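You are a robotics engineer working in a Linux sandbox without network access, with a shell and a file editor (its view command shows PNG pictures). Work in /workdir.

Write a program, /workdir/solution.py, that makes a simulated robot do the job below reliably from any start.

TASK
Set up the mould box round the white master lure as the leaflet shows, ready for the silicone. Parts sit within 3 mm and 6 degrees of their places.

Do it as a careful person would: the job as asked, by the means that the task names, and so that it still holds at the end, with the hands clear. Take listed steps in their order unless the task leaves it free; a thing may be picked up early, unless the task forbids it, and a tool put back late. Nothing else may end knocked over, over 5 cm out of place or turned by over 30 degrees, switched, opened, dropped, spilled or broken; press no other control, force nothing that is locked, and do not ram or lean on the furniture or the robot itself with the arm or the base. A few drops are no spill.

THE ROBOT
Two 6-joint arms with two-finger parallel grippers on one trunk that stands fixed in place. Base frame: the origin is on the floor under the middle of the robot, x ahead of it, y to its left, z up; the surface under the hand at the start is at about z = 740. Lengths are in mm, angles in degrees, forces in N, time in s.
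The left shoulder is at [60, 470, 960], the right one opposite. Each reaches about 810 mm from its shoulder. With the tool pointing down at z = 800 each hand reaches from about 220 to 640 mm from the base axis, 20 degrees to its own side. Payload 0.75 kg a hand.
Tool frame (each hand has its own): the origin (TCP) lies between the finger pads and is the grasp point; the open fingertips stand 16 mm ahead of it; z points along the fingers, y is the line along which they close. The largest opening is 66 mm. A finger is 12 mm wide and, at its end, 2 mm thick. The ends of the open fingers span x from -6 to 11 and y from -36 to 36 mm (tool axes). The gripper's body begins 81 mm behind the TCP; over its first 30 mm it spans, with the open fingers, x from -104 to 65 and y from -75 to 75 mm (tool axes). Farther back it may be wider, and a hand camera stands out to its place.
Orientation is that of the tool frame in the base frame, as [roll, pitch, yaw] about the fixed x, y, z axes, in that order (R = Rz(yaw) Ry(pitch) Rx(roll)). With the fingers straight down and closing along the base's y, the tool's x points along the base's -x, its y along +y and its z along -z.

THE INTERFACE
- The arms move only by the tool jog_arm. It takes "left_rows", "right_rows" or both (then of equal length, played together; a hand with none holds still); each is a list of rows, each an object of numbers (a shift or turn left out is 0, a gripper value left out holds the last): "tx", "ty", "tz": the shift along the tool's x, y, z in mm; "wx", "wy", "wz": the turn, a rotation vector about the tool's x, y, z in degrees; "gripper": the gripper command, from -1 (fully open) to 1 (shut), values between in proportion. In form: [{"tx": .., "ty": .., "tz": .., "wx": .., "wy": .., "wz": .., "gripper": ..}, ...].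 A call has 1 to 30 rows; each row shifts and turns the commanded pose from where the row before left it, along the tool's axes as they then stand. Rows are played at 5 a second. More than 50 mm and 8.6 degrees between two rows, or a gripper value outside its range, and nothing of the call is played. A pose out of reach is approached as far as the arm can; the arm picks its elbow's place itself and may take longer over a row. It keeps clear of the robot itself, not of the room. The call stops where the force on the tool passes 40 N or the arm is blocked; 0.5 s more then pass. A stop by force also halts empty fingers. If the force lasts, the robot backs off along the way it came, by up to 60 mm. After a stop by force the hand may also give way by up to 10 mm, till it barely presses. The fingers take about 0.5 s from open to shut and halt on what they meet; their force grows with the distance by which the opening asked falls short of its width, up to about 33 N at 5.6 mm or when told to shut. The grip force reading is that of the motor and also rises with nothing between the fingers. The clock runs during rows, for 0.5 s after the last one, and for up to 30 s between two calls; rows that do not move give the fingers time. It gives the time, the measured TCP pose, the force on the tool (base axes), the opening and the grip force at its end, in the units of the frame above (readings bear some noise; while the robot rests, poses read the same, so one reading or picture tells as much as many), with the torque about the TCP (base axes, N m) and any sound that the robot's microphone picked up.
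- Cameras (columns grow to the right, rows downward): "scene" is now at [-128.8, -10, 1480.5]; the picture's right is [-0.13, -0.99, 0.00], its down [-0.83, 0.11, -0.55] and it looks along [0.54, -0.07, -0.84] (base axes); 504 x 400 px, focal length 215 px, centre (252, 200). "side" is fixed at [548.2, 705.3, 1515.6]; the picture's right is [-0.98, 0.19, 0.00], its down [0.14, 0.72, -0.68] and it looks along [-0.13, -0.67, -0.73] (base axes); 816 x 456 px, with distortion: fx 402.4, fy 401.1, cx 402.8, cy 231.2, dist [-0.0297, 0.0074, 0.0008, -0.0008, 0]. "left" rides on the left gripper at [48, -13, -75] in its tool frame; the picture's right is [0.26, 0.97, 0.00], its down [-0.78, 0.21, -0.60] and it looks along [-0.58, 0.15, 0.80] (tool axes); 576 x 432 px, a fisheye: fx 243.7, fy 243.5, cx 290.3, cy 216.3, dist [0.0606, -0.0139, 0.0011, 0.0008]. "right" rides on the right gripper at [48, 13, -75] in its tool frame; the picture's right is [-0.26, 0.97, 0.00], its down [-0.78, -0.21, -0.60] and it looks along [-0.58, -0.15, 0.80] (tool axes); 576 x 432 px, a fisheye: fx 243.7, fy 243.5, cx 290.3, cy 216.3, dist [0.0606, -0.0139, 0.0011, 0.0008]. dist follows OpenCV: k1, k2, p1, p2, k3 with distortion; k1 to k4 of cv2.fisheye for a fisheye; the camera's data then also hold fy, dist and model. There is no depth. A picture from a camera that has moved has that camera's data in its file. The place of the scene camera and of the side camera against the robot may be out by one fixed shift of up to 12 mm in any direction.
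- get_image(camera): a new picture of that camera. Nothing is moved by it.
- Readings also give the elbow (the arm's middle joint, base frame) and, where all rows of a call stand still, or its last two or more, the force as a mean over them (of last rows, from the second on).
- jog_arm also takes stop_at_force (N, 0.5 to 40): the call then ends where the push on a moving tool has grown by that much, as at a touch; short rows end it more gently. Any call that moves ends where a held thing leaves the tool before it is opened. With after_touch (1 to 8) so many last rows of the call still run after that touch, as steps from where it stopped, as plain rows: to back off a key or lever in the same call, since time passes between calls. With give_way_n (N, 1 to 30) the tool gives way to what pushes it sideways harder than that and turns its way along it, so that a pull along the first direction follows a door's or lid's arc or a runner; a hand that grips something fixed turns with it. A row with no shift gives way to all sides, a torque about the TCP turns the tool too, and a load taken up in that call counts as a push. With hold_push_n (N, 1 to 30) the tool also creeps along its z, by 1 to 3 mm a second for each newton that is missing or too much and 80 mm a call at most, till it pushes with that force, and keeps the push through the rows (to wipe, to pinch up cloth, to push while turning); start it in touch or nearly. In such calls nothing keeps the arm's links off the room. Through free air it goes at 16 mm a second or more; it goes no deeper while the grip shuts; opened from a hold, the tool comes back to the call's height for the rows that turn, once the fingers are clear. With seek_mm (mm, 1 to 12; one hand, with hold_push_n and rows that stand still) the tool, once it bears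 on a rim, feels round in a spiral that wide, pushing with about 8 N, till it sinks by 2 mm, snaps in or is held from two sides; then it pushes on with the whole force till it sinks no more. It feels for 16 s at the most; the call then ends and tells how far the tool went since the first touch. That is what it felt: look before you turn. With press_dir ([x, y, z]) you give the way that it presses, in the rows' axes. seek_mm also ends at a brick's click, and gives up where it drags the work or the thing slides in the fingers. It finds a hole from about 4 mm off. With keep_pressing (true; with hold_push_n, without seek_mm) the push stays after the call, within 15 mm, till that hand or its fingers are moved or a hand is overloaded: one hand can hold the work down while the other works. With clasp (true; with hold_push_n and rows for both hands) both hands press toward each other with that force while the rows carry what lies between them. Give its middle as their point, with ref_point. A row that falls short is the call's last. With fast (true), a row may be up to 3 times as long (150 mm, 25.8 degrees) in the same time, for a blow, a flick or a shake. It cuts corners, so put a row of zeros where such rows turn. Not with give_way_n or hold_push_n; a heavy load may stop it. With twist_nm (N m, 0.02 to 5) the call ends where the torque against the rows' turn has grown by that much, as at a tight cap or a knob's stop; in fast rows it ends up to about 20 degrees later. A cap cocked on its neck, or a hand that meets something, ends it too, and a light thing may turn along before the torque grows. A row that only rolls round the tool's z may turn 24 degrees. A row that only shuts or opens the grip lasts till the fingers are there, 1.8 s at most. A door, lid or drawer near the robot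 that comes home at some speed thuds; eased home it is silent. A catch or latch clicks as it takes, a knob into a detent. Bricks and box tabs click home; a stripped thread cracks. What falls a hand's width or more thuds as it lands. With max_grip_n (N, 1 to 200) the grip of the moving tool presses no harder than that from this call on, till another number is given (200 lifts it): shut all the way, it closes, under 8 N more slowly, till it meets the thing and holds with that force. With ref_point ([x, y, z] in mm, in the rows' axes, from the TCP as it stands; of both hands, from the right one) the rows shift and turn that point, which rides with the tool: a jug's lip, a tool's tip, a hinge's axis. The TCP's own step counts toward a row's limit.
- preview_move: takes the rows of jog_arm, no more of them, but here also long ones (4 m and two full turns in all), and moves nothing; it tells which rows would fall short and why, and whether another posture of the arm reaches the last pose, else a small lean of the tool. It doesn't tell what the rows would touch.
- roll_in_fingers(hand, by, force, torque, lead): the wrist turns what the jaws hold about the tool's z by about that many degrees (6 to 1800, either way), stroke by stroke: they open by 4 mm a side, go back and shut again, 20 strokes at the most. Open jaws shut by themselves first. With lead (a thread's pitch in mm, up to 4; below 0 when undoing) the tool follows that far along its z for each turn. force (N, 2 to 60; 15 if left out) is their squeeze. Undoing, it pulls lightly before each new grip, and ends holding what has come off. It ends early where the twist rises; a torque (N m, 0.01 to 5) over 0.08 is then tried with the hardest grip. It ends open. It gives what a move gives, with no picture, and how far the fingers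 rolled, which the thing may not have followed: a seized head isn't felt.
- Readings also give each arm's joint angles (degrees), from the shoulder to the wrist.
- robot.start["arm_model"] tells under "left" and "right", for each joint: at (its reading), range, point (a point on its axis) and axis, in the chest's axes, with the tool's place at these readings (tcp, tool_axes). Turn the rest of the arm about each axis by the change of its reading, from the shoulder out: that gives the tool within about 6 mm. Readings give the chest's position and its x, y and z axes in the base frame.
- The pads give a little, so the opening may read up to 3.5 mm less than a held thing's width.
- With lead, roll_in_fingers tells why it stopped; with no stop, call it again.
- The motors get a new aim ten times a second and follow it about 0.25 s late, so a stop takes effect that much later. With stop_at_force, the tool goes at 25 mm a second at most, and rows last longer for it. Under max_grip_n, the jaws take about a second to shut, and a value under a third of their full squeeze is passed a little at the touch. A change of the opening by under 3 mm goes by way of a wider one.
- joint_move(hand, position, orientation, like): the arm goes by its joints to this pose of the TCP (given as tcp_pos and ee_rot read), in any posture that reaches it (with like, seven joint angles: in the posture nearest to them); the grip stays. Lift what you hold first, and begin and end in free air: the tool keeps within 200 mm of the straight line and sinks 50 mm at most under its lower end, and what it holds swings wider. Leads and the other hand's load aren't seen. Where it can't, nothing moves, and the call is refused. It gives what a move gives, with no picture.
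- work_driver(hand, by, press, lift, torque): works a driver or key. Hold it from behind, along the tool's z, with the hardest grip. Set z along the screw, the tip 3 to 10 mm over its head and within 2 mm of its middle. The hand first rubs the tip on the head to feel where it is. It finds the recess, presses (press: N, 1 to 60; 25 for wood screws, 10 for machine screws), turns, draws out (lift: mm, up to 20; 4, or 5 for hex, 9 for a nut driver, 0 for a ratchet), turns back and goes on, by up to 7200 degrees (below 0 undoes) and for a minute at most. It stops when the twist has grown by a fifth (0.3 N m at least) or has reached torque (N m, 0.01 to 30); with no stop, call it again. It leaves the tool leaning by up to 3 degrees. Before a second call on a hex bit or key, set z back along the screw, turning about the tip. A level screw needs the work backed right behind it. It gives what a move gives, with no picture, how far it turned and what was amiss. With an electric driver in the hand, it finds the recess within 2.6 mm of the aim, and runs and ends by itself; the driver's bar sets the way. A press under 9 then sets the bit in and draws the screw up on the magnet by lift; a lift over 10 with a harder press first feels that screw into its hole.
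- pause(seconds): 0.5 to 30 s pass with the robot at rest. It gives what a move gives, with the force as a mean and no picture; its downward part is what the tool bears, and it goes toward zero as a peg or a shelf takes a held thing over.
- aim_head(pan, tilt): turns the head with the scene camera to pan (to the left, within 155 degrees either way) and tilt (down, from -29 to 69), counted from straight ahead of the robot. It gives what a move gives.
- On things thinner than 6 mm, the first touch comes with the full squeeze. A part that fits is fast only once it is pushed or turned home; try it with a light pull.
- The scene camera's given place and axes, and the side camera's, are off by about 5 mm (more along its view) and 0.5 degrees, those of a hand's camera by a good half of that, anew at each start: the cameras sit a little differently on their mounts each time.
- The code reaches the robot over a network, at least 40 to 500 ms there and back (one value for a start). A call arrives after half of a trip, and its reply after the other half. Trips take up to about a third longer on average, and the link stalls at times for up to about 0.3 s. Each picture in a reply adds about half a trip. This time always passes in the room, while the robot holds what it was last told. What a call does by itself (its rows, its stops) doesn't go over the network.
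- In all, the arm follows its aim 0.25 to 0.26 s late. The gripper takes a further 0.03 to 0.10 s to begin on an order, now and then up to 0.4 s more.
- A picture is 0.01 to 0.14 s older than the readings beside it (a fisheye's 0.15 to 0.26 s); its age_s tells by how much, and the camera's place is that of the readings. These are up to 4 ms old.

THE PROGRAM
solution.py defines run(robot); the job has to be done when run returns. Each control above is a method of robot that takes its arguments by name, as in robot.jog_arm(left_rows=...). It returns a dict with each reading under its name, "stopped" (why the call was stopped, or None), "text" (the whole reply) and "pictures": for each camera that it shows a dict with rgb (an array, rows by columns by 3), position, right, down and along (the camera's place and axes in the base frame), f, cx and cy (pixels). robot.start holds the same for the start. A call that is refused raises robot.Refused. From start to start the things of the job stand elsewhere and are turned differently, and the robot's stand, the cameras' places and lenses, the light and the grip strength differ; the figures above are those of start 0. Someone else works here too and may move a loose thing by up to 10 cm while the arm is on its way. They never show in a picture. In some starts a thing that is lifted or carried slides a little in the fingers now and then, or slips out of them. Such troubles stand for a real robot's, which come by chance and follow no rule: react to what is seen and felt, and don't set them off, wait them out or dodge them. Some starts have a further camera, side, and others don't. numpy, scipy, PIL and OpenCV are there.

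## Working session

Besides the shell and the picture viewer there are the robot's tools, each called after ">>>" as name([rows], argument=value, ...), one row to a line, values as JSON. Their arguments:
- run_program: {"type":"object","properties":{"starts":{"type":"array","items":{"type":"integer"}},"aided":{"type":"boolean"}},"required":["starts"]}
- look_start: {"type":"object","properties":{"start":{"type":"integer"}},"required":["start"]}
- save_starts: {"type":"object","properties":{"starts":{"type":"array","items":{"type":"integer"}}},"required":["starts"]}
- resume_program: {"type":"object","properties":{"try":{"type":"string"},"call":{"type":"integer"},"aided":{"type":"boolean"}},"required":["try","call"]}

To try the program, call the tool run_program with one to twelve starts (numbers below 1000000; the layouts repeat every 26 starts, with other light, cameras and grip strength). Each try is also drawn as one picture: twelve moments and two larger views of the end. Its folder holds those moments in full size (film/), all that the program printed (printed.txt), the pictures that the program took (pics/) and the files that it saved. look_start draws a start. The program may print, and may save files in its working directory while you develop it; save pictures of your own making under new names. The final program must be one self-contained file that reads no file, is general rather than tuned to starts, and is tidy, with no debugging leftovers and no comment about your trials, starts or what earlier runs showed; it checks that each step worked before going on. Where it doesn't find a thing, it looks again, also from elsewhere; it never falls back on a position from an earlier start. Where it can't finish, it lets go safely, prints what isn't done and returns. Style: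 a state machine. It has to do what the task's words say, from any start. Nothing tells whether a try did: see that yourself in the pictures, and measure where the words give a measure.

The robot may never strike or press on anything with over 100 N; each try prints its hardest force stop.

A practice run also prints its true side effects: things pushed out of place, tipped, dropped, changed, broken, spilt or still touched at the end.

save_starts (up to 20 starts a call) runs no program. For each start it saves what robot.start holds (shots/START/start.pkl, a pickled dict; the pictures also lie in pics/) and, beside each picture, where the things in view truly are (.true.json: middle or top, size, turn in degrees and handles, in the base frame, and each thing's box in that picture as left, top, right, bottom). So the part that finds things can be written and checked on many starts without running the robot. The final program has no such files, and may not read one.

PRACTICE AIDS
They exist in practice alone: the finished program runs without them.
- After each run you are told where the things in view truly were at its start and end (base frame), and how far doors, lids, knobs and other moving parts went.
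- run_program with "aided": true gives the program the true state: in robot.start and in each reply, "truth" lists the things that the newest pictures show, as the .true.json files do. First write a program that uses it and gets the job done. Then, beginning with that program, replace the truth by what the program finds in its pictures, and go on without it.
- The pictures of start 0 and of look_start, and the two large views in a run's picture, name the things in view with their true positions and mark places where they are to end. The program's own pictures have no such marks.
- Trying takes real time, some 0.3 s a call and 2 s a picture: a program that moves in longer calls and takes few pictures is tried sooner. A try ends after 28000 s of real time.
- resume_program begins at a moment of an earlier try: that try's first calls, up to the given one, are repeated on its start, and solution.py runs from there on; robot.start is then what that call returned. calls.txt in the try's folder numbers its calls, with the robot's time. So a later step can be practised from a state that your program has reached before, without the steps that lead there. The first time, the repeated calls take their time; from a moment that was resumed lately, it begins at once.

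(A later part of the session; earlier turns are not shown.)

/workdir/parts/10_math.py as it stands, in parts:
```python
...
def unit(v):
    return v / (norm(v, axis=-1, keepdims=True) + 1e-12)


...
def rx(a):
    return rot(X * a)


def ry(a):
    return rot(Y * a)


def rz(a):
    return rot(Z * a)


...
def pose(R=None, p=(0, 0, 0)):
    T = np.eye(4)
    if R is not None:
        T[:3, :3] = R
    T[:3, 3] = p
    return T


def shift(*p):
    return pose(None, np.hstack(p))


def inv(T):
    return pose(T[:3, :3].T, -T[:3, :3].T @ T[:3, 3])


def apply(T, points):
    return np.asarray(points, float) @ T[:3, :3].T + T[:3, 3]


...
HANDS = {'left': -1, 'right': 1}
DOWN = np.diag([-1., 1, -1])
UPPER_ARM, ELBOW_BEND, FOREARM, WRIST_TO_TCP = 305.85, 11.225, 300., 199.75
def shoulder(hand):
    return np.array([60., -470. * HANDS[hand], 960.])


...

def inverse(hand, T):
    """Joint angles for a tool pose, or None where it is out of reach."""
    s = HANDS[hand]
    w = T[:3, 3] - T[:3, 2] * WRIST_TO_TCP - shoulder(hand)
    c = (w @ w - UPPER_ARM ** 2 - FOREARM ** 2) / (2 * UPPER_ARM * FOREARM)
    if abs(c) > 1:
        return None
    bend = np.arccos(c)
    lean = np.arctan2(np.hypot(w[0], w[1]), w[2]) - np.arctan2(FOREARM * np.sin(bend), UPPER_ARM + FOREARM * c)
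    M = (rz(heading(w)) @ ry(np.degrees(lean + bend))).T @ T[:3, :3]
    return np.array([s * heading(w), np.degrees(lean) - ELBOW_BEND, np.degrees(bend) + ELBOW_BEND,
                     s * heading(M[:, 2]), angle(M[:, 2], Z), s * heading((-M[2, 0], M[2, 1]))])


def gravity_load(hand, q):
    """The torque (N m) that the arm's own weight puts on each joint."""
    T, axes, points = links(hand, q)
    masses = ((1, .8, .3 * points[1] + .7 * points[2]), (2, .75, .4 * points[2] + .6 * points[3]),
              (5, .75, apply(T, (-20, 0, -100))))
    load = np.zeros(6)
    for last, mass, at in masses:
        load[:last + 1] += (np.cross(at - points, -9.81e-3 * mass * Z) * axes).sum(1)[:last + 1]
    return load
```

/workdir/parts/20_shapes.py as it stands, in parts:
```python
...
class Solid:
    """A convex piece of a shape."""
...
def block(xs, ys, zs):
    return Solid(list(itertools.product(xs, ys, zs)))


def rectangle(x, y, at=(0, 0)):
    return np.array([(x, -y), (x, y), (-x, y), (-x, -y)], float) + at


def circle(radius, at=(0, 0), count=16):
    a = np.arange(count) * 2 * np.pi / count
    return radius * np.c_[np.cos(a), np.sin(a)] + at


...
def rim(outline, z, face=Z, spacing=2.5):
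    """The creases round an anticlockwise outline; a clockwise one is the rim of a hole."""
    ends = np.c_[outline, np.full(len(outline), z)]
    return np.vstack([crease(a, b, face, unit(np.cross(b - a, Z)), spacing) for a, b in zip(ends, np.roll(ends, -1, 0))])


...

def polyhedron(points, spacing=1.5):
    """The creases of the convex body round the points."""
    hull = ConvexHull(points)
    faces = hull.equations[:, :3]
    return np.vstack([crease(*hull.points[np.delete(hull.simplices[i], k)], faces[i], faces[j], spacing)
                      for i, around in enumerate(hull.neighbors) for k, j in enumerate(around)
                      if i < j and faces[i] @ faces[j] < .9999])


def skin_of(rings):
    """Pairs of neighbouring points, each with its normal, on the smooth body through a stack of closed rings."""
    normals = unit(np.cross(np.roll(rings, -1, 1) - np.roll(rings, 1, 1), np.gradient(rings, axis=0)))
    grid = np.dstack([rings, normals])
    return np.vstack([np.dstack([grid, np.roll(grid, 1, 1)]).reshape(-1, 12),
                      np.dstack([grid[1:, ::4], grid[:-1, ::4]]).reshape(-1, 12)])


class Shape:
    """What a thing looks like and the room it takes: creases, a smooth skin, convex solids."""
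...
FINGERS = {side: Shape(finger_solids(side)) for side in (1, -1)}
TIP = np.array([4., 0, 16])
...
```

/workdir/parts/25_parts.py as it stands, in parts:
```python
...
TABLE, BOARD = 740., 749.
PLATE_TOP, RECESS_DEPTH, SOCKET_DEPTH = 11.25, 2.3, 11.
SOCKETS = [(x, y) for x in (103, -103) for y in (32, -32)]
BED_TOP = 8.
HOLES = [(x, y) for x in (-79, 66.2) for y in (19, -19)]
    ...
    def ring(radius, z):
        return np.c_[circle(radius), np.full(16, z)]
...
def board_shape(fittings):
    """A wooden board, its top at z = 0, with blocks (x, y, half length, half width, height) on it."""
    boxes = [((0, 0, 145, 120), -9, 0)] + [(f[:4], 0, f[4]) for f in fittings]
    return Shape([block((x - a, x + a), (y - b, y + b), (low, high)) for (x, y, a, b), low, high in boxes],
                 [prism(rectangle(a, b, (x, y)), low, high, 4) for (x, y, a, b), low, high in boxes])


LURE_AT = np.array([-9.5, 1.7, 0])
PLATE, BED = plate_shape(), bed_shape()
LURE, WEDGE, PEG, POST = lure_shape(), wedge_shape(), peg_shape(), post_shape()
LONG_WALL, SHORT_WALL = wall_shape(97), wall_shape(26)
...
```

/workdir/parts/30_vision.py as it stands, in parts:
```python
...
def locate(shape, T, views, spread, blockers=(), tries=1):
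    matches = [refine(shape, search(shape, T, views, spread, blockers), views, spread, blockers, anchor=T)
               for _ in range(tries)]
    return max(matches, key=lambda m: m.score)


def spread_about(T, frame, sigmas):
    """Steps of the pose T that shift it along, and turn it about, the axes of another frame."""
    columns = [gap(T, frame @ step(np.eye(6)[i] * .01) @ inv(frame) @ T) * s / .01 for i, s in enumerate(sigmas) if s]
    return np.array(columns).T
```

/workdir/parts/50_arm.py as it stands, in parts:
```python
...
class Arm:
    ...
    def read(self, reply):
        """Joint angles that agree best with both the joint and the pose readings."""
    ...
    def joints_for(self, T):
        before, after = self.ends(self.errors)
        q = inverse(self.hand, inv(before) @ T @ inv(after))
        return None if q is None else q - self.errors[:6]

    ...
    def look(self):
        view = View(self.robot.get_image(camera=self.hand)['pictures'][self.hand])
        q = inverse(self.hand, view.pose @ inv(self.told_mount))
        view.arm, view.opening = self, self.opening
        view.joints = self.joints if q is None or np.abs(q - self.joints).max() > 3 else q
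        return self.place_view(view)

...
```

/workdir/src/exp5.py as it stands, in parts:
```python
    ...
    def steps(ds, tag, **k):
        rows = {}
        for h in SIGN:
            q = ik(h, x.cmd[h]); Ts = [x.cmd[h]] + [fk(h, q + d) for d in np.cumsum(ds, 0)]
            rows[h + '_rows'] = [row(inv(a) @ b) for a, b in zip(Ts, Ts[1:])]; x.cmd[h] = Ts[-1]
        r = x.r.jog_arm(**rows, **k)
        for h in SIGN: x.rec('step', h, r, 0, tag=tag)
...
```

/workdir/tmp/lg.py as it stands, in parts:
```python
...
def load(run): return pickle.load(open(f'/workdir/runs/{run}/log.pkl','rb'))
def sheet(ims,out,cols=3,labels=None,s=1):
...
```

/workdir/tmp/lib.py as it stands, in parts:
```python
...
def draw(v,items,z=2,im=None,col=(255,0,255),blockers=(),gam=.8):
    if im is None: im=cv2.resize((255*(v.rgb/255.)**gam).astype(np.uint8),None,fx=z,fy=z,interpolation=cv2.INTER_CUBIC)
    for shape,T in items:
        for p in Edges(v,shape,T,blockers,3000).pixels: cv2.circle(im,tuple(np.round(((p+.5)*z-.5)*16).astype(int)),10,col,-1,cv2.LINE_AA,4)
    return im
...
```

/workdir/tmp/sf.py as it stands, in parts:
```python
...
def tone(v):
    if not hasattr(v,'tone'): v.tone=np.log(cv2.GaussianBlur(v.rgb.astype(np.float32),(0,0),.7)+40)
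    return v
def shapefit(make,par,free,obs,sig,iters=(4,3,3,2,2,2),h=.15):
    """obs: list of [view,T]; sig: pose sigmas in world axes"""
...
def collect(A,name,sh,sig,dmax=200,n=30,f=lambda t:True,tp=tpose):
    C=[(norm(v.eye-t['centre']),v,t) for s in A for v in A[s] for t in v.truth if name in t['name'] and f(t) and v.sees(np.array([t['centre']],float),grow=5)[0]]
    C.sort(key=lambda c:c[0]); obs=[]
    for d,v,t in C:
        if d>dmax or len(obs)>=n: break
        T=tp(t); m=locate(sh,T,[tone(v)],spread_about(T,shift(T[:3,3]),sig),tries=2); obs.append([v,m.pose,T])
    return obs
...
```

```bash
cd /workdir; python3 - <<'E'
p='parts/10_math.py'; s=open(p).read()
a=s.index("def inverse("); b=s.index("def gravity_load")
s=s[:a]+'''def inverse(hand, T):
    """Joint angles for one tool pose or a stack of them; the elbow is straight where a pose is out of reach."""
    s = HANDS[hand]
    w = T[..., :3, 3] - T[..., :3, 2] * WRIST_TO_TCP - shoulder(hand)
    c = np.clip(((w * w).sum(-1) - UPPER_ARM ** 2 - FOREARM ** 2) / (2 * UPPER_ARM * FOREARM), -1, 1)
    bend, waist = np.arccos(c), np.arctan2(w[..., 1], w[..., 0])
    lean = (np.arctan2(np.hypot(w[..., 0], w[..., 1]), w[..., 2])
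            - np.arctan2(FOREARM * np.sin(bend), UPPER_ARM + FOREARM * c))
    across = np.stack([-np.sin(waist), np.cos(waist), 0 * waist], -1)
    fore = np.stack([np.cos(waist) * np.sin(lean + bend), np.sin(waist) * np.sin(lean + bend), np.cos(lean + bend)], -1)
    M = np.stack([np.cross(across, fore), across, fore], -2) @ T[..., :3, :3]
    q = np.stack([s * waist, lean, bend, s * np.arctan2(M[..., 1, 2], M[..., 0, 2]),
                  np.arccos(np.clip(M[..., 2, 2], -1, 1)), s * np.arctan2(M[..., 2, 1], -M[..., 2, 0])], -1)
    return np.degrees(q) + (0, -ELBOW_BEND, ELBOW_BEND, 0, 0, 0)


def strain(q, slack=0.):
    """How awkward postures are; infinite beyond the joints' ranges, at full stretch or with a straight wrist."""
    waist, lean, elbow, roll, pitch, spin = np.moveaxis(q, -1, 0)
    fold = 110 + 8 * np.cos(np.radians(spin))
    room = np.min([115 - np.abs(waist), 66 - lean, elbow - 26, 150 - elbow, 125 - np.abs(roll), pitch - 18, fold - pitch,
                   166 - np.abs(spin)], 0)
    cost = (np.maximum(48 - elbow, 0) / 18) ** 2 + (np.maximum(40 - pitch, 0) / 18) ** 2 + .3 * (spin / 170) ** 4
    return np.where(room + slack > 0, cost, np.inf)


'''+s[b:]
open(p,'w').write(s)
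p='parts/50_arm.py'; s=open(p).read()
s=s.replace('''        q = inverse(self.hand, inv(before) @ T @ inv(after))
        return None if q is None else q - self.errors[:6]''','''        return inverse(self.hand, inv(before) @ T @ inv(after)) - self.errors[:6]''')
s=s.replace("self.joints if q is None or np.abs","self.joints if np.abs")
open(p,'w').write(s)
E
cat > parts/40_scene.py <<'E'
# ---------------------------------------------------------------- kinds of part and how they are gripped

class Kind:
    """A kind of part. Grips are tool poses in the part's frame; rough ones serve only to fetch it nearer."""

    def __init__(self, name, shape, width, depth, symmetries, spots, spins=(0,), tilts=50, skews=(0,)):
        self.name, self.shape, self.width, self.depth = name, shape, width, depth
        self.symmetries = np.array([pose(R) for R in symmetries])
        self.low, self.high = shape.corners.min(0), shape.corners.max(0)
        choices = list(itertools.product(spots, spins, np.arange(-tilts, tilts + 1, 5), skews))
        self.grips = np.array([pose(rz(spin + skew) @ ry(tilt) @ DOWN, spot[:3]) @ shift(-TIP)
                               for spot, spin, tilt, skew in choices])
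        self.grip_costs = np.array([spot[3] + abs(skew) / 8 for spot, _, _, skew in choices])
        self.rough = np.array([skew != 0 for *_, skew in choices])
        cloud = np.vstack([shape.corners, shape.creases[::4, :3], shape.skin[::40, :3]])
        self.cloud = cloud[np.linspace(0, len(cloud) - 1, min(len(cloud), 90)).astype(int)]


def turns(count):
    return [rz(360 * i / count) for i in range(count)]


WALL_TOP_GRIPS = [(0, 0, 11, 0), (0, 0, 15, .4)]
KINDS = {kind.name: kind for kind in (
    Kind('bed', BED, 58, RECESS_DEPTH, turns(1), [(x, 0, -1, abs(x) / 20) for x in (0, 15, -15, 35, -35)], (0, 180)),
    Kind('lure', LURE, 36, 7, turns(1), [(x, 0, -2.5, abs(x + 10) / 15) for x in (-10, -25, 5)], (0, 180),
         skews=(0, 15, -15, 30, -30, 45, -45)),
    Kind('wedge', WEDGE, 17, 6, turns(1), [(2, 0, 0, 0)], (0, 180), skews=(0, 15, -15, 30, -30)),
    Kind('peg', PEG, 9, 7, turns(24), [(0, 0, 2, 0), (-1.5, 0, 2, .2), (1.5, 0, 2, .2)], tilts=75),
    Kind('post', POST, 20, SOCKET_DEPTH, turns(4) + [R @ rx(180) for R in turns(4)], [(0, 0, 13, 0), (0, 0, 19, .3), (0, 0, 3, .8)],
         tilts=90, skews=(0,)),
    Kind('long wall', LONG_WALL, 5, 50, turns(2),
         [(x, 0, z, cost + abs(x) / 25) for x in (0, 20, -20, 45, -45) for _, _, z, cost in WALL_TOP_GRIPS]),
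    Kind('short wall', SHORT_WALL, 5, 50, turns(2),
         [(x, 0, z, cost + abs(x) / 25) for x in (0, 8, -8) for _, _, z, cost in WALL_TOP_GRIPS], tilts=55))}


class Part:
    def __init__(self, kind, T):
        self.kind, self.pose, self.place = KINDS[kind], T, None


class Place:
    """Where a part belongs, in the frame of the plate or of the bed."""

    def __init__(self, kind, on, at, yaws=(0,)):
        self.kind, self.on, self.poses, self.part = KINDS[kind], on, [pose(rz(yaw), at) for yaw in yaws], None


def places_in_order():
    """The leaflet's steps after the plate, each a list of places."""
    return [[Place('bed', 'plate', (0, 0, PLATE_TOP - RECESS_DEPTH + 8), (0, 180))],
            [Place('lure', 'bed', LURE_AT + (0, 0, BED_TOP + 2.5))],
            [Place('wedge', 'bed', (83.9, 0, BED_TOP - 6 + 9.5))],
            [Place('peg', 'bed', (x, y, BED_TOP - 7 + 10.5)) for x, y in HOLES],
            [Place('post', 'plate', (x, y, PLATE_TOP - SOCKET_DEPTH + 31)) for x, y in SOCKETS],
            [Place('long wall', 'plate', (0, y, PLATE_TOP + 25)) for y in (32, -32)],
            [Place('short wall', 'plate', (x, 0, PLATE_TOP + 25), (90,)) for x in (103, -103)]]


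# ---------------------------------------------------------------- the table and what is in the way on it

def finger_cloud():
    points = np.vstack([polyhedron(solid.points, 5 if i == 0 else 12)[:, :3] for i, solid in enumerate(FINGERS[1].solids)])
    return np.vstack([FINGERS[1].solids[0].points, points[np.unique((points / 5).round(), axis=0, return_index=True)[1]]])


FINGER_CLOUD = finger_cloud()
HAND_BALLS = np.array([(x, y, -96, 16) for x in (-16, 16) for y in np.linspace(-62, 62, 7)]
                      + [(x, y, z, 18) for x, z in ((-88, -108), (-74, -122)) for y in (-8, 8)]
                      + [(-45, 0, -122, 24), (0, 0, -130, 42), (0, 0, -170, 42), (0, 0, -205, 46)], float)
LEAFLET_HALF, LEAFLET_LENGTH, LEAFLET_LEAN = 208., 290., 25.
LEAFLET = Shape([Solid([(x, y, z) for y in (-LEAFLET_HALF, LEAFLET_HALF)
                        for x, _, z in (0 * X, 220 * X, ry(LEAFLET_LEAN) @ Z * LEAFLET_LENGTH)])],
                [apply_to_creases(pose(ry(LEAFLET_LEAN - 90)), rim(rectangle(LEAFLET_LENGTH / 2, LEAFLET_HALF, (LEAFLET_LENGTH / 2, 0)), 0, Z, 6))])
TABLE_WIDTH, TABLE_CORNER = 1200., 180.
ROOM = Shape([block((0, 900), (0, TABLE_WIDTH), (-60, 0)), block((-600, 900), (-100, 0), (-60, 900))])


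class Scene:
    """What is known to stand where."""

    def __init__(self):
        self.fixtures = {}
        self.parts = []
        self.steps = places_in_order()

    @property
    def places(self):
        return sum(self.steps, [])

    def base_of(self, place):
        return self.fixtures['plate'][1] if place.on == 'plate' else self.steps[0][0].part.pose

    def seats(self, place):
        return [self.base_of(place) @ T for T in place.poses]

    def things(self, but=()):
        """Shape and pose of everything, leaving out the named fixtures and the given parts."""
        return ([thing for name, thing in self.fixtures.items() if name not in but]
                + [(p.kind.shape, p.pose) for p in self.parts if p not in but and p.pose is not None])

    def floor(self, points):
        """The height of the bare table or board under each point; nan off the table."""
        x, y, _ = apply(inv(self.fixtures['room'][1]), points).T
        corner = np.hypot(np.maximum(TABLE_CORNER - x, 0), np.maximum(y - TABLE_WIDTH + TABLE_CORNER, 0))
        z = np.where((y > 0) & (corner < TABLE_CORNER), TABLE, np.nan)
        for name in ('parts board', 'walls board'):
            z[(np.abs(apply(inv(self.fixtures[name][1]), points)[:, :2]) < (145, 120)).all(1)] = BOARD
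        return z


class Obstacles:
    """Convex solids in the base frame, for quick distances."""

    def __init__(self, things):
        solids = [(solid, T) for shape, T in things for solid in shape.solids]
        self.planes = [solid.planes @ inv(T) for solid, T in solids]
        corners = [apply(T, solid.points) for solid, T in solids]
        self.low, self.high = np.array([c.min(0) for c in corners]), np.array([c.max(0) for c in corners])

    def distance(self, points, within=25.):
        """Each point's distance from the nearest solid, up to a limit."""
        found = np.full(len(points), within)
        for i in np.flatnonzero(((points.min(0) - within < self.high) & (points.max(0) + within > self.low)).all(1)):
            outside = np.maximum(self.low[i] - points, points - self.high[i]).max(1)
            near = outside < found
            if near.any():
                d = (points[near] @ self.planes[i][:, :3].T + self.planes[i][:, 3]).max(1)
                found[near] = np.minimum(found[near], np.maximum(d, outside[near]))
        return found

    def from_fingers(self, tools, opening):
        points = np.vstack([(FINGER_CLOUD + (0, opening / 2, 0)) * (1, side, 1) for side in (1, -1)])
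        return self.distance(np.vstack([apply(T, points) for T in tools])).min()

    def from_body(self, hand, tools):
        balls = np.vstack([HAND_BALLS, (50, 13 * HANDS[hand], -88, 18)])
        return (self.distance(np.vstack([apply(T, balls[:, :3]) for T in tools]), 70) - np.tile(balls[:, 3], len(tools))).min()


E
python3 - <<'E'
p='/workdir/parts/20_shapes.py'; s=open(p).read()
s=s.replace("def polyhedron(",'''def apply_to_creases(T, creases):
    return np.hstack([apply(T, creases[:, :3]), (creases[:, 3:].reshape(-1, 3) @ T[:3, :3].T).reshape(-1, 9)])


def polyhedron(''')
open(p,'w').write(s)
E
cd tmp; cat > sf3.py <<'E'
from sf2 import *
A=pickle.load(open('views5.pkl','rb'))
def leaf(p):
    R=pose(ry(p['lean']-90),(0,0,p['z'])); return Shape([block((0,1),(0,1),(-900,-899))],[apply_to_creases(R,rim(rectangle(p['L']/2,p['w'],(p['L']/2,0)),0,Z,5))])
def lb(p): return board_shape([(p['x'],0,p['a'],p['b'],p['h'])])
p=dict(lean=25,L=290,w=208,z=0); ims=[]; obs=[]
for s,T in((2,pose(rz(-6.2),(683,-60,740))),(22,pose(rz(-1.2),(722+3,-88,740)))):
    V=[tone(v) for v in A[s] if v.tag=='survey']
    ims+=[draw(v,[(leaf(p),T)],.8) for v in (V[6],V[7],V[9])]
sheet(ims,'a.png',3)
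p=dict(x=102,a=15,b=90,h=7); obs=[]
for s,T in((2,pose(rz(0),(454,267,749))),(22,pose(rz(-6.5),(491,204,749)))):
    V=[tone(v) for v in A[s] if v.tag=='survey' and v.arm=='left']; T=locate(lb(p),T,V,spread_about(T,T,(5,5,0,0,0,2))).pose; obs+=[[v,T,T] for v in V]
p=shapefit(lb,p,list(p),obs,(1.5,1.5,1,.2,.2,.4))
def peg(p):
    r,b,h,c,t=p['r'],p['b'],10.5,p['c'],p['t']; ring=lambda r,z:np.c_[circle(r,count=24),np.full(24,z)]; sr=rim(circle(r),h-c); sr[:,6:9]=unit(sr[:,9:]+.7*Z)
    return Shape([Solid(np.vstack([ring(b,-h),ring(r,h-c),ring(t,h)]))],[rim(circle(b),-h,-Z),sr,rim(circle(t,count=16),h)],[skin_of(np.array([ring(b+(r-b)*k,-h+.5+(2*h-c-1)*k) for k in np.linspace(0,1,14)]))])
p=dict(r=4.5,b=4,c=2,t=2.6); B=pickle.load(open('views6.pkl','rb')); sig=(2,2,1.5,.3,.3,1); obs=collect(B,'peg',peg(p),sig,n=50,f=lambda t:t['tilt']<3); p=shapefit(peg,p,list(p),obs,sig)
E
python3 sf3.py
```

```text
{'x': 100.55, 'a': 14.9, 'b': 90.37, 'h': 6.89} 0.59 [0.17 0.09 0.85 0.3 ]
{'r': 4.11, 'b': 3.92, 'c': 2.19, 't': 2.62} 0.86 [0.03 0.03 0.17 0.03]
```

View /workdir/tmp/a.png

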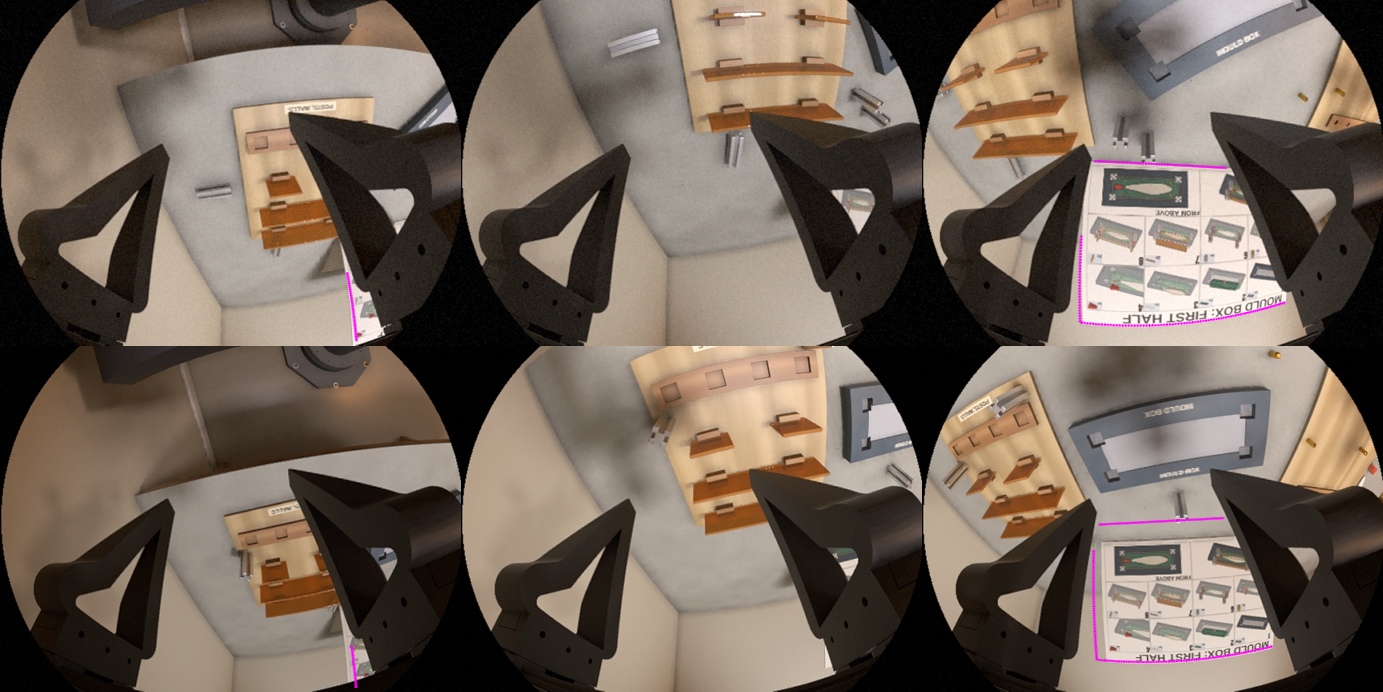

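```bash
cd /workdir && ls -la . parts src tmp runs | head -150
```

```text
.:
total 72
drwxr-xr-x  9 agent agent  4096 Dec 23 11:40 .
drwxr-xr-x 22 root  root   4096 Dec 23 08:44 ..
drwxr-xr-x  2 agent agent  4096 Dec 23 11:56 parts
drwxr-xr-x  2 agent agent  4096 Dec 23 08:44 pics
drwxr-xr-x 26 agent agent  4096 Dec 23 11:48 runs
drwxr-xr-x 34 agent agent  4096 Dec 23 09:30 shots
-rw-r--r--  1 agent agent 30226 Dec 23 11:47 solution.py
drwxr-xr-x  2 agent agent  4096 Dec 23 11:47 src
drwxr-xr-x  3 agent agent  4096 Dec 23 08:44 start0
drwxr-xr-x  2 agent agent  4096 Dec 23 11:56 tmp

parts:
total 56
drwxr-xr-x 2 agent agent 4096 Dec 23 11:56 .
drwxr-xr-x 9 agent agent 4096 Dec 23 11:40 ..
-rw-r--r-- 1 agent agent 4888 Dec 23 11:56 10_math.py
-rw-r--r-- 1 agent agent 6603 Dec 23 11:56 20_shapes.py
-rw-r--r-- 1 agent agent 5174 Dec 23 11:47 25_parts.py
-rw-r--r-- 1 agent agent 8092 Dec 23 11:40 30_vision.py
-rw-r--r-- 1 agent agent 7386 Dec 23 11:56 40_scene.py
-rw-r--r-- 1 agent agent 5172 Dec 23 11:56 50_arm.py

runs:
total 104
drwxr-xr-x 26 agent agent 4096 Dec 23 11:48 .
drwxr-xr-x  9 agent agent 4096 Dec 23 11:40 ..
drwxr-xr-x  4 agent agent 4096 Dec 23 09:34 003_start0
drwxr-xr-x  4 agent agent 4096 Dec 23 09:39 004_start0
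drwxr-xr-x  4 agent agent 4096 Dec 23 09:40 004_start6
drwxr-xr-x  4 agent agent 4096 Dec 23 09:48 005_start1
drwxr-xr-x  4 agent agent 4096 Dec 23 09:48 005_start10
drwxr-xr-x  4 agent agent 4096 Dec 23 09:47 005_start11
drwxr-xr-x  4 agent agent 4096 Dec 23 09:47 005_start14
drwxr-xr-x  4 agent agent 4096 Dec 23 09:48 005_start16
drwxr-xr-x  4 agent agent 4096 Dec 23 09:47 005_start18
drwxr-xr-x  4 agent agent 4096 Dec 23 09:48 005_start2
drwxr-xr-x  4 agent agent 4096 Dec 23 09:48 005_start20
drwxr-xr-x  4 agent agent 4096 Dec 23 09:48 005_start22
drwxr-xr-x  4 agent agent 4096 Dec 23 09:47 005_start3
drwxr-xr-x  4 agent agent 4096 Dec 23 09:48 005_start4
drwxr-xr-x  4 agent agent 4096 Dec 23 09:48 005_start5
drwxr-xr-x  4 agent agent 4096 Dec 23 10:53 006_start0
drwxr-xr-x  4 agent agent 4096 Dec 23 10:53 006_start1
drwxr-xr-x  4 agent agent 4096 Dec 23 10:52 006_start10
drwxr-xr-x  4 agent agent 4096 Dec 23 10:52 006_start14
drwxr-xr-x  4 agent agent 4096 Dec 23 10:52 006_start3
drwxr-xr-x  4 agent agent 4096 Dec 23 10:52 006_start5
drwxr-xr-x  4 agent agent 4096 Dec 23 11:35 007_start0
drwxr-xr-x  4 agent agent 4096 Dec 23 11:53 008_start0
drwxr-xr-x  4 agent agent 4096 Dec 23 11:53 008_start3

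src:
total 36
drwxr-xr-x 2 agent agent 4096 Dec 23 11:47 .
drwxr-xr-x 9 agent agent 4096 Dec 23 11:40 ..
-rw-r--r-- 1 agent agent 1881 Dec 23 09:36 exp2.py
-rw-r--r-- 1 agent agent 2216 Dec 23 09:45 exp3.py
-rw-r--r-- 1 agent agent 3279 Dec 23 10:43 exp4.py
-rw-r--r-- 1 agent agent 1518 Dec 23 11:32 exp5.py
-rw-r--r-- 1 agent agent 1347 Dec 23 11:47 exp6.py
-rw-r--r-- 1 agent agent 3459 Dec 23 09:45 explib.py
-rw-r--r-- 1 agent agent 2478 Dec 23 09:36 kin.py

tmp:
total 503408
drwxr-xr-x 2 agent agent      4096 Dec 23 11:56 .
drwxr-xr-x 9 agent agent      4096 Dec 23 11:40 ..
-rw-r--r-- 1 agent agent   1367552 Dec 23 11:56 a.png
-rw-r--r-- 1 agent agent   1335721 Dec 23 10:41 b.png
-rw-r--r-- 1 agent agent      1437 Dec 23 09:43 bd1.py
-rw-r--r-- 1 agent agent      1875 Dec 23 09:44 bd2.py
-rw-r--r-- 1 agent agent 104520271 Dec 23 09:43 bed.pkl
-rw-r--r-- 1 agent agent       735 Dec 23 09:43 bl.py
-rw-r--r-- 1 agent agent   1167113 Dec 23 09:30 c.png
-rw-r--r-- 1 agent agent      1846 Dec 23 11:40 c1.py
-rw-r--r-- 1 agent agent      2377 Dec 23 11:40 c2.py
-rw-r--r-- 1 agent agent    199499 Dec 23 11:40 cal.pkl
-rw-r--r-- 1 agent agent      1783 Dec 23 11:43 cal0.py
-rw-r--r-- 1 agent agent      1007 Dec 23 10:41 cl.py
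-rw-r--r-- 1 agent agent       536 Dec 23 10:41 cl2.py
-rw-r--r-- 1 agent agent    922561 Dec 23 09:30 d.png
-rw-r--r-- 1 agent agent       517 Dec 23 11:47 e6.py
-rw-r--r-- 1 agent agent      1437 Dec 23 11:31 fr.py
-rw-r--r-- 1 agent agent       314 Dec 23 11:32 fr2.py
-rw-r--r-- 1 agent agent       332 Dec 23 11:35 fr3.py
-rw-r--r-- 1 agent agent      1553 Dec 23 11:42 fr4.py
-rw-r--r-- 1 agent agent      1010 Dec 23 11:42 fr5.py
-rw-r--r-- 1 agent agent       385 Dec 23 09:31 g.py
-rw-r--r-- 1 agent agent       477 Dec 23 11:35 g2.py
-rw-r--r-- 1 agent agent       866 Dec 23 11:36 g3.py
-rw-r--r-- 1 agent agent      1670 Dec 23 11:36 g4.py
-rw-r--r-- 1 agent agent      3146 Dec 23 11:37 g5.py
-rw-r--r-- 1 agent agent      1591 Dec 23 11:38 g6.py
-rw-r--r-- 1 agent agent      1290 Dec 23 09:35 kin0.py
-rw-r--r-- 1 agent agent       746 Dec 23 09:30 lay.py
-rw-r--r-- 1 agent agent       658 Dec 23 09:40 lg.py
-rw-r--r-- 1 agent agent      1295 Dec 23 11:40 lib.py
-rw-r--r-- 1 agent agent      4189 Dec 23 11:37 mounts.pkl
-rw-r--r-- 1 agent agent      1249 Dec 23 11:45 or1.py
-rw-r--r-- 1 agent agent       774 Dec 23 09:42 pl1.py
-rw-r--r-- 1 agent agent      1987 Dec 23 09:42 pl2.py
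-rw-r--r-- 1 agent agent      1223 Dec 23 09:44 reach.py
-rw-r--r-- 1 agent agent      3678 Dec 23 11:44 sf.py
-rw-r--r-- 1 agent agent      3194 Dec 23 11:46 sf2.py
-rw-r--r-- 1 agent agent      1443 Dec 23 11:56 sf3.py
-rw-r--r-- 1 agent agent       472 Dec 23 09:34 sheet.py
-rw-r--r-- 1 agent agent   2879656 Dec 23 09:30 sides0.png
-rw-r--r-- 1 agent agent   2668101 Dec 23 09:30 sides1.png
-rw-r--r-- 1 agent agent   2808738 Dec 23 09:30 sides2.png
-rw-r--r-- 1 agent agent       324 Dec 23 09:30 up.py
-rw-r--r-- 1 agent agent      7308 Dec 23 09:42 v0.py
-rw-r--r-- 1 agent agent 209216404 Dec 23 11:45 views5.pkl
-rw-r--r-- 1 agent agent 188217557 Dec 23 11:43 views6.pkl
```

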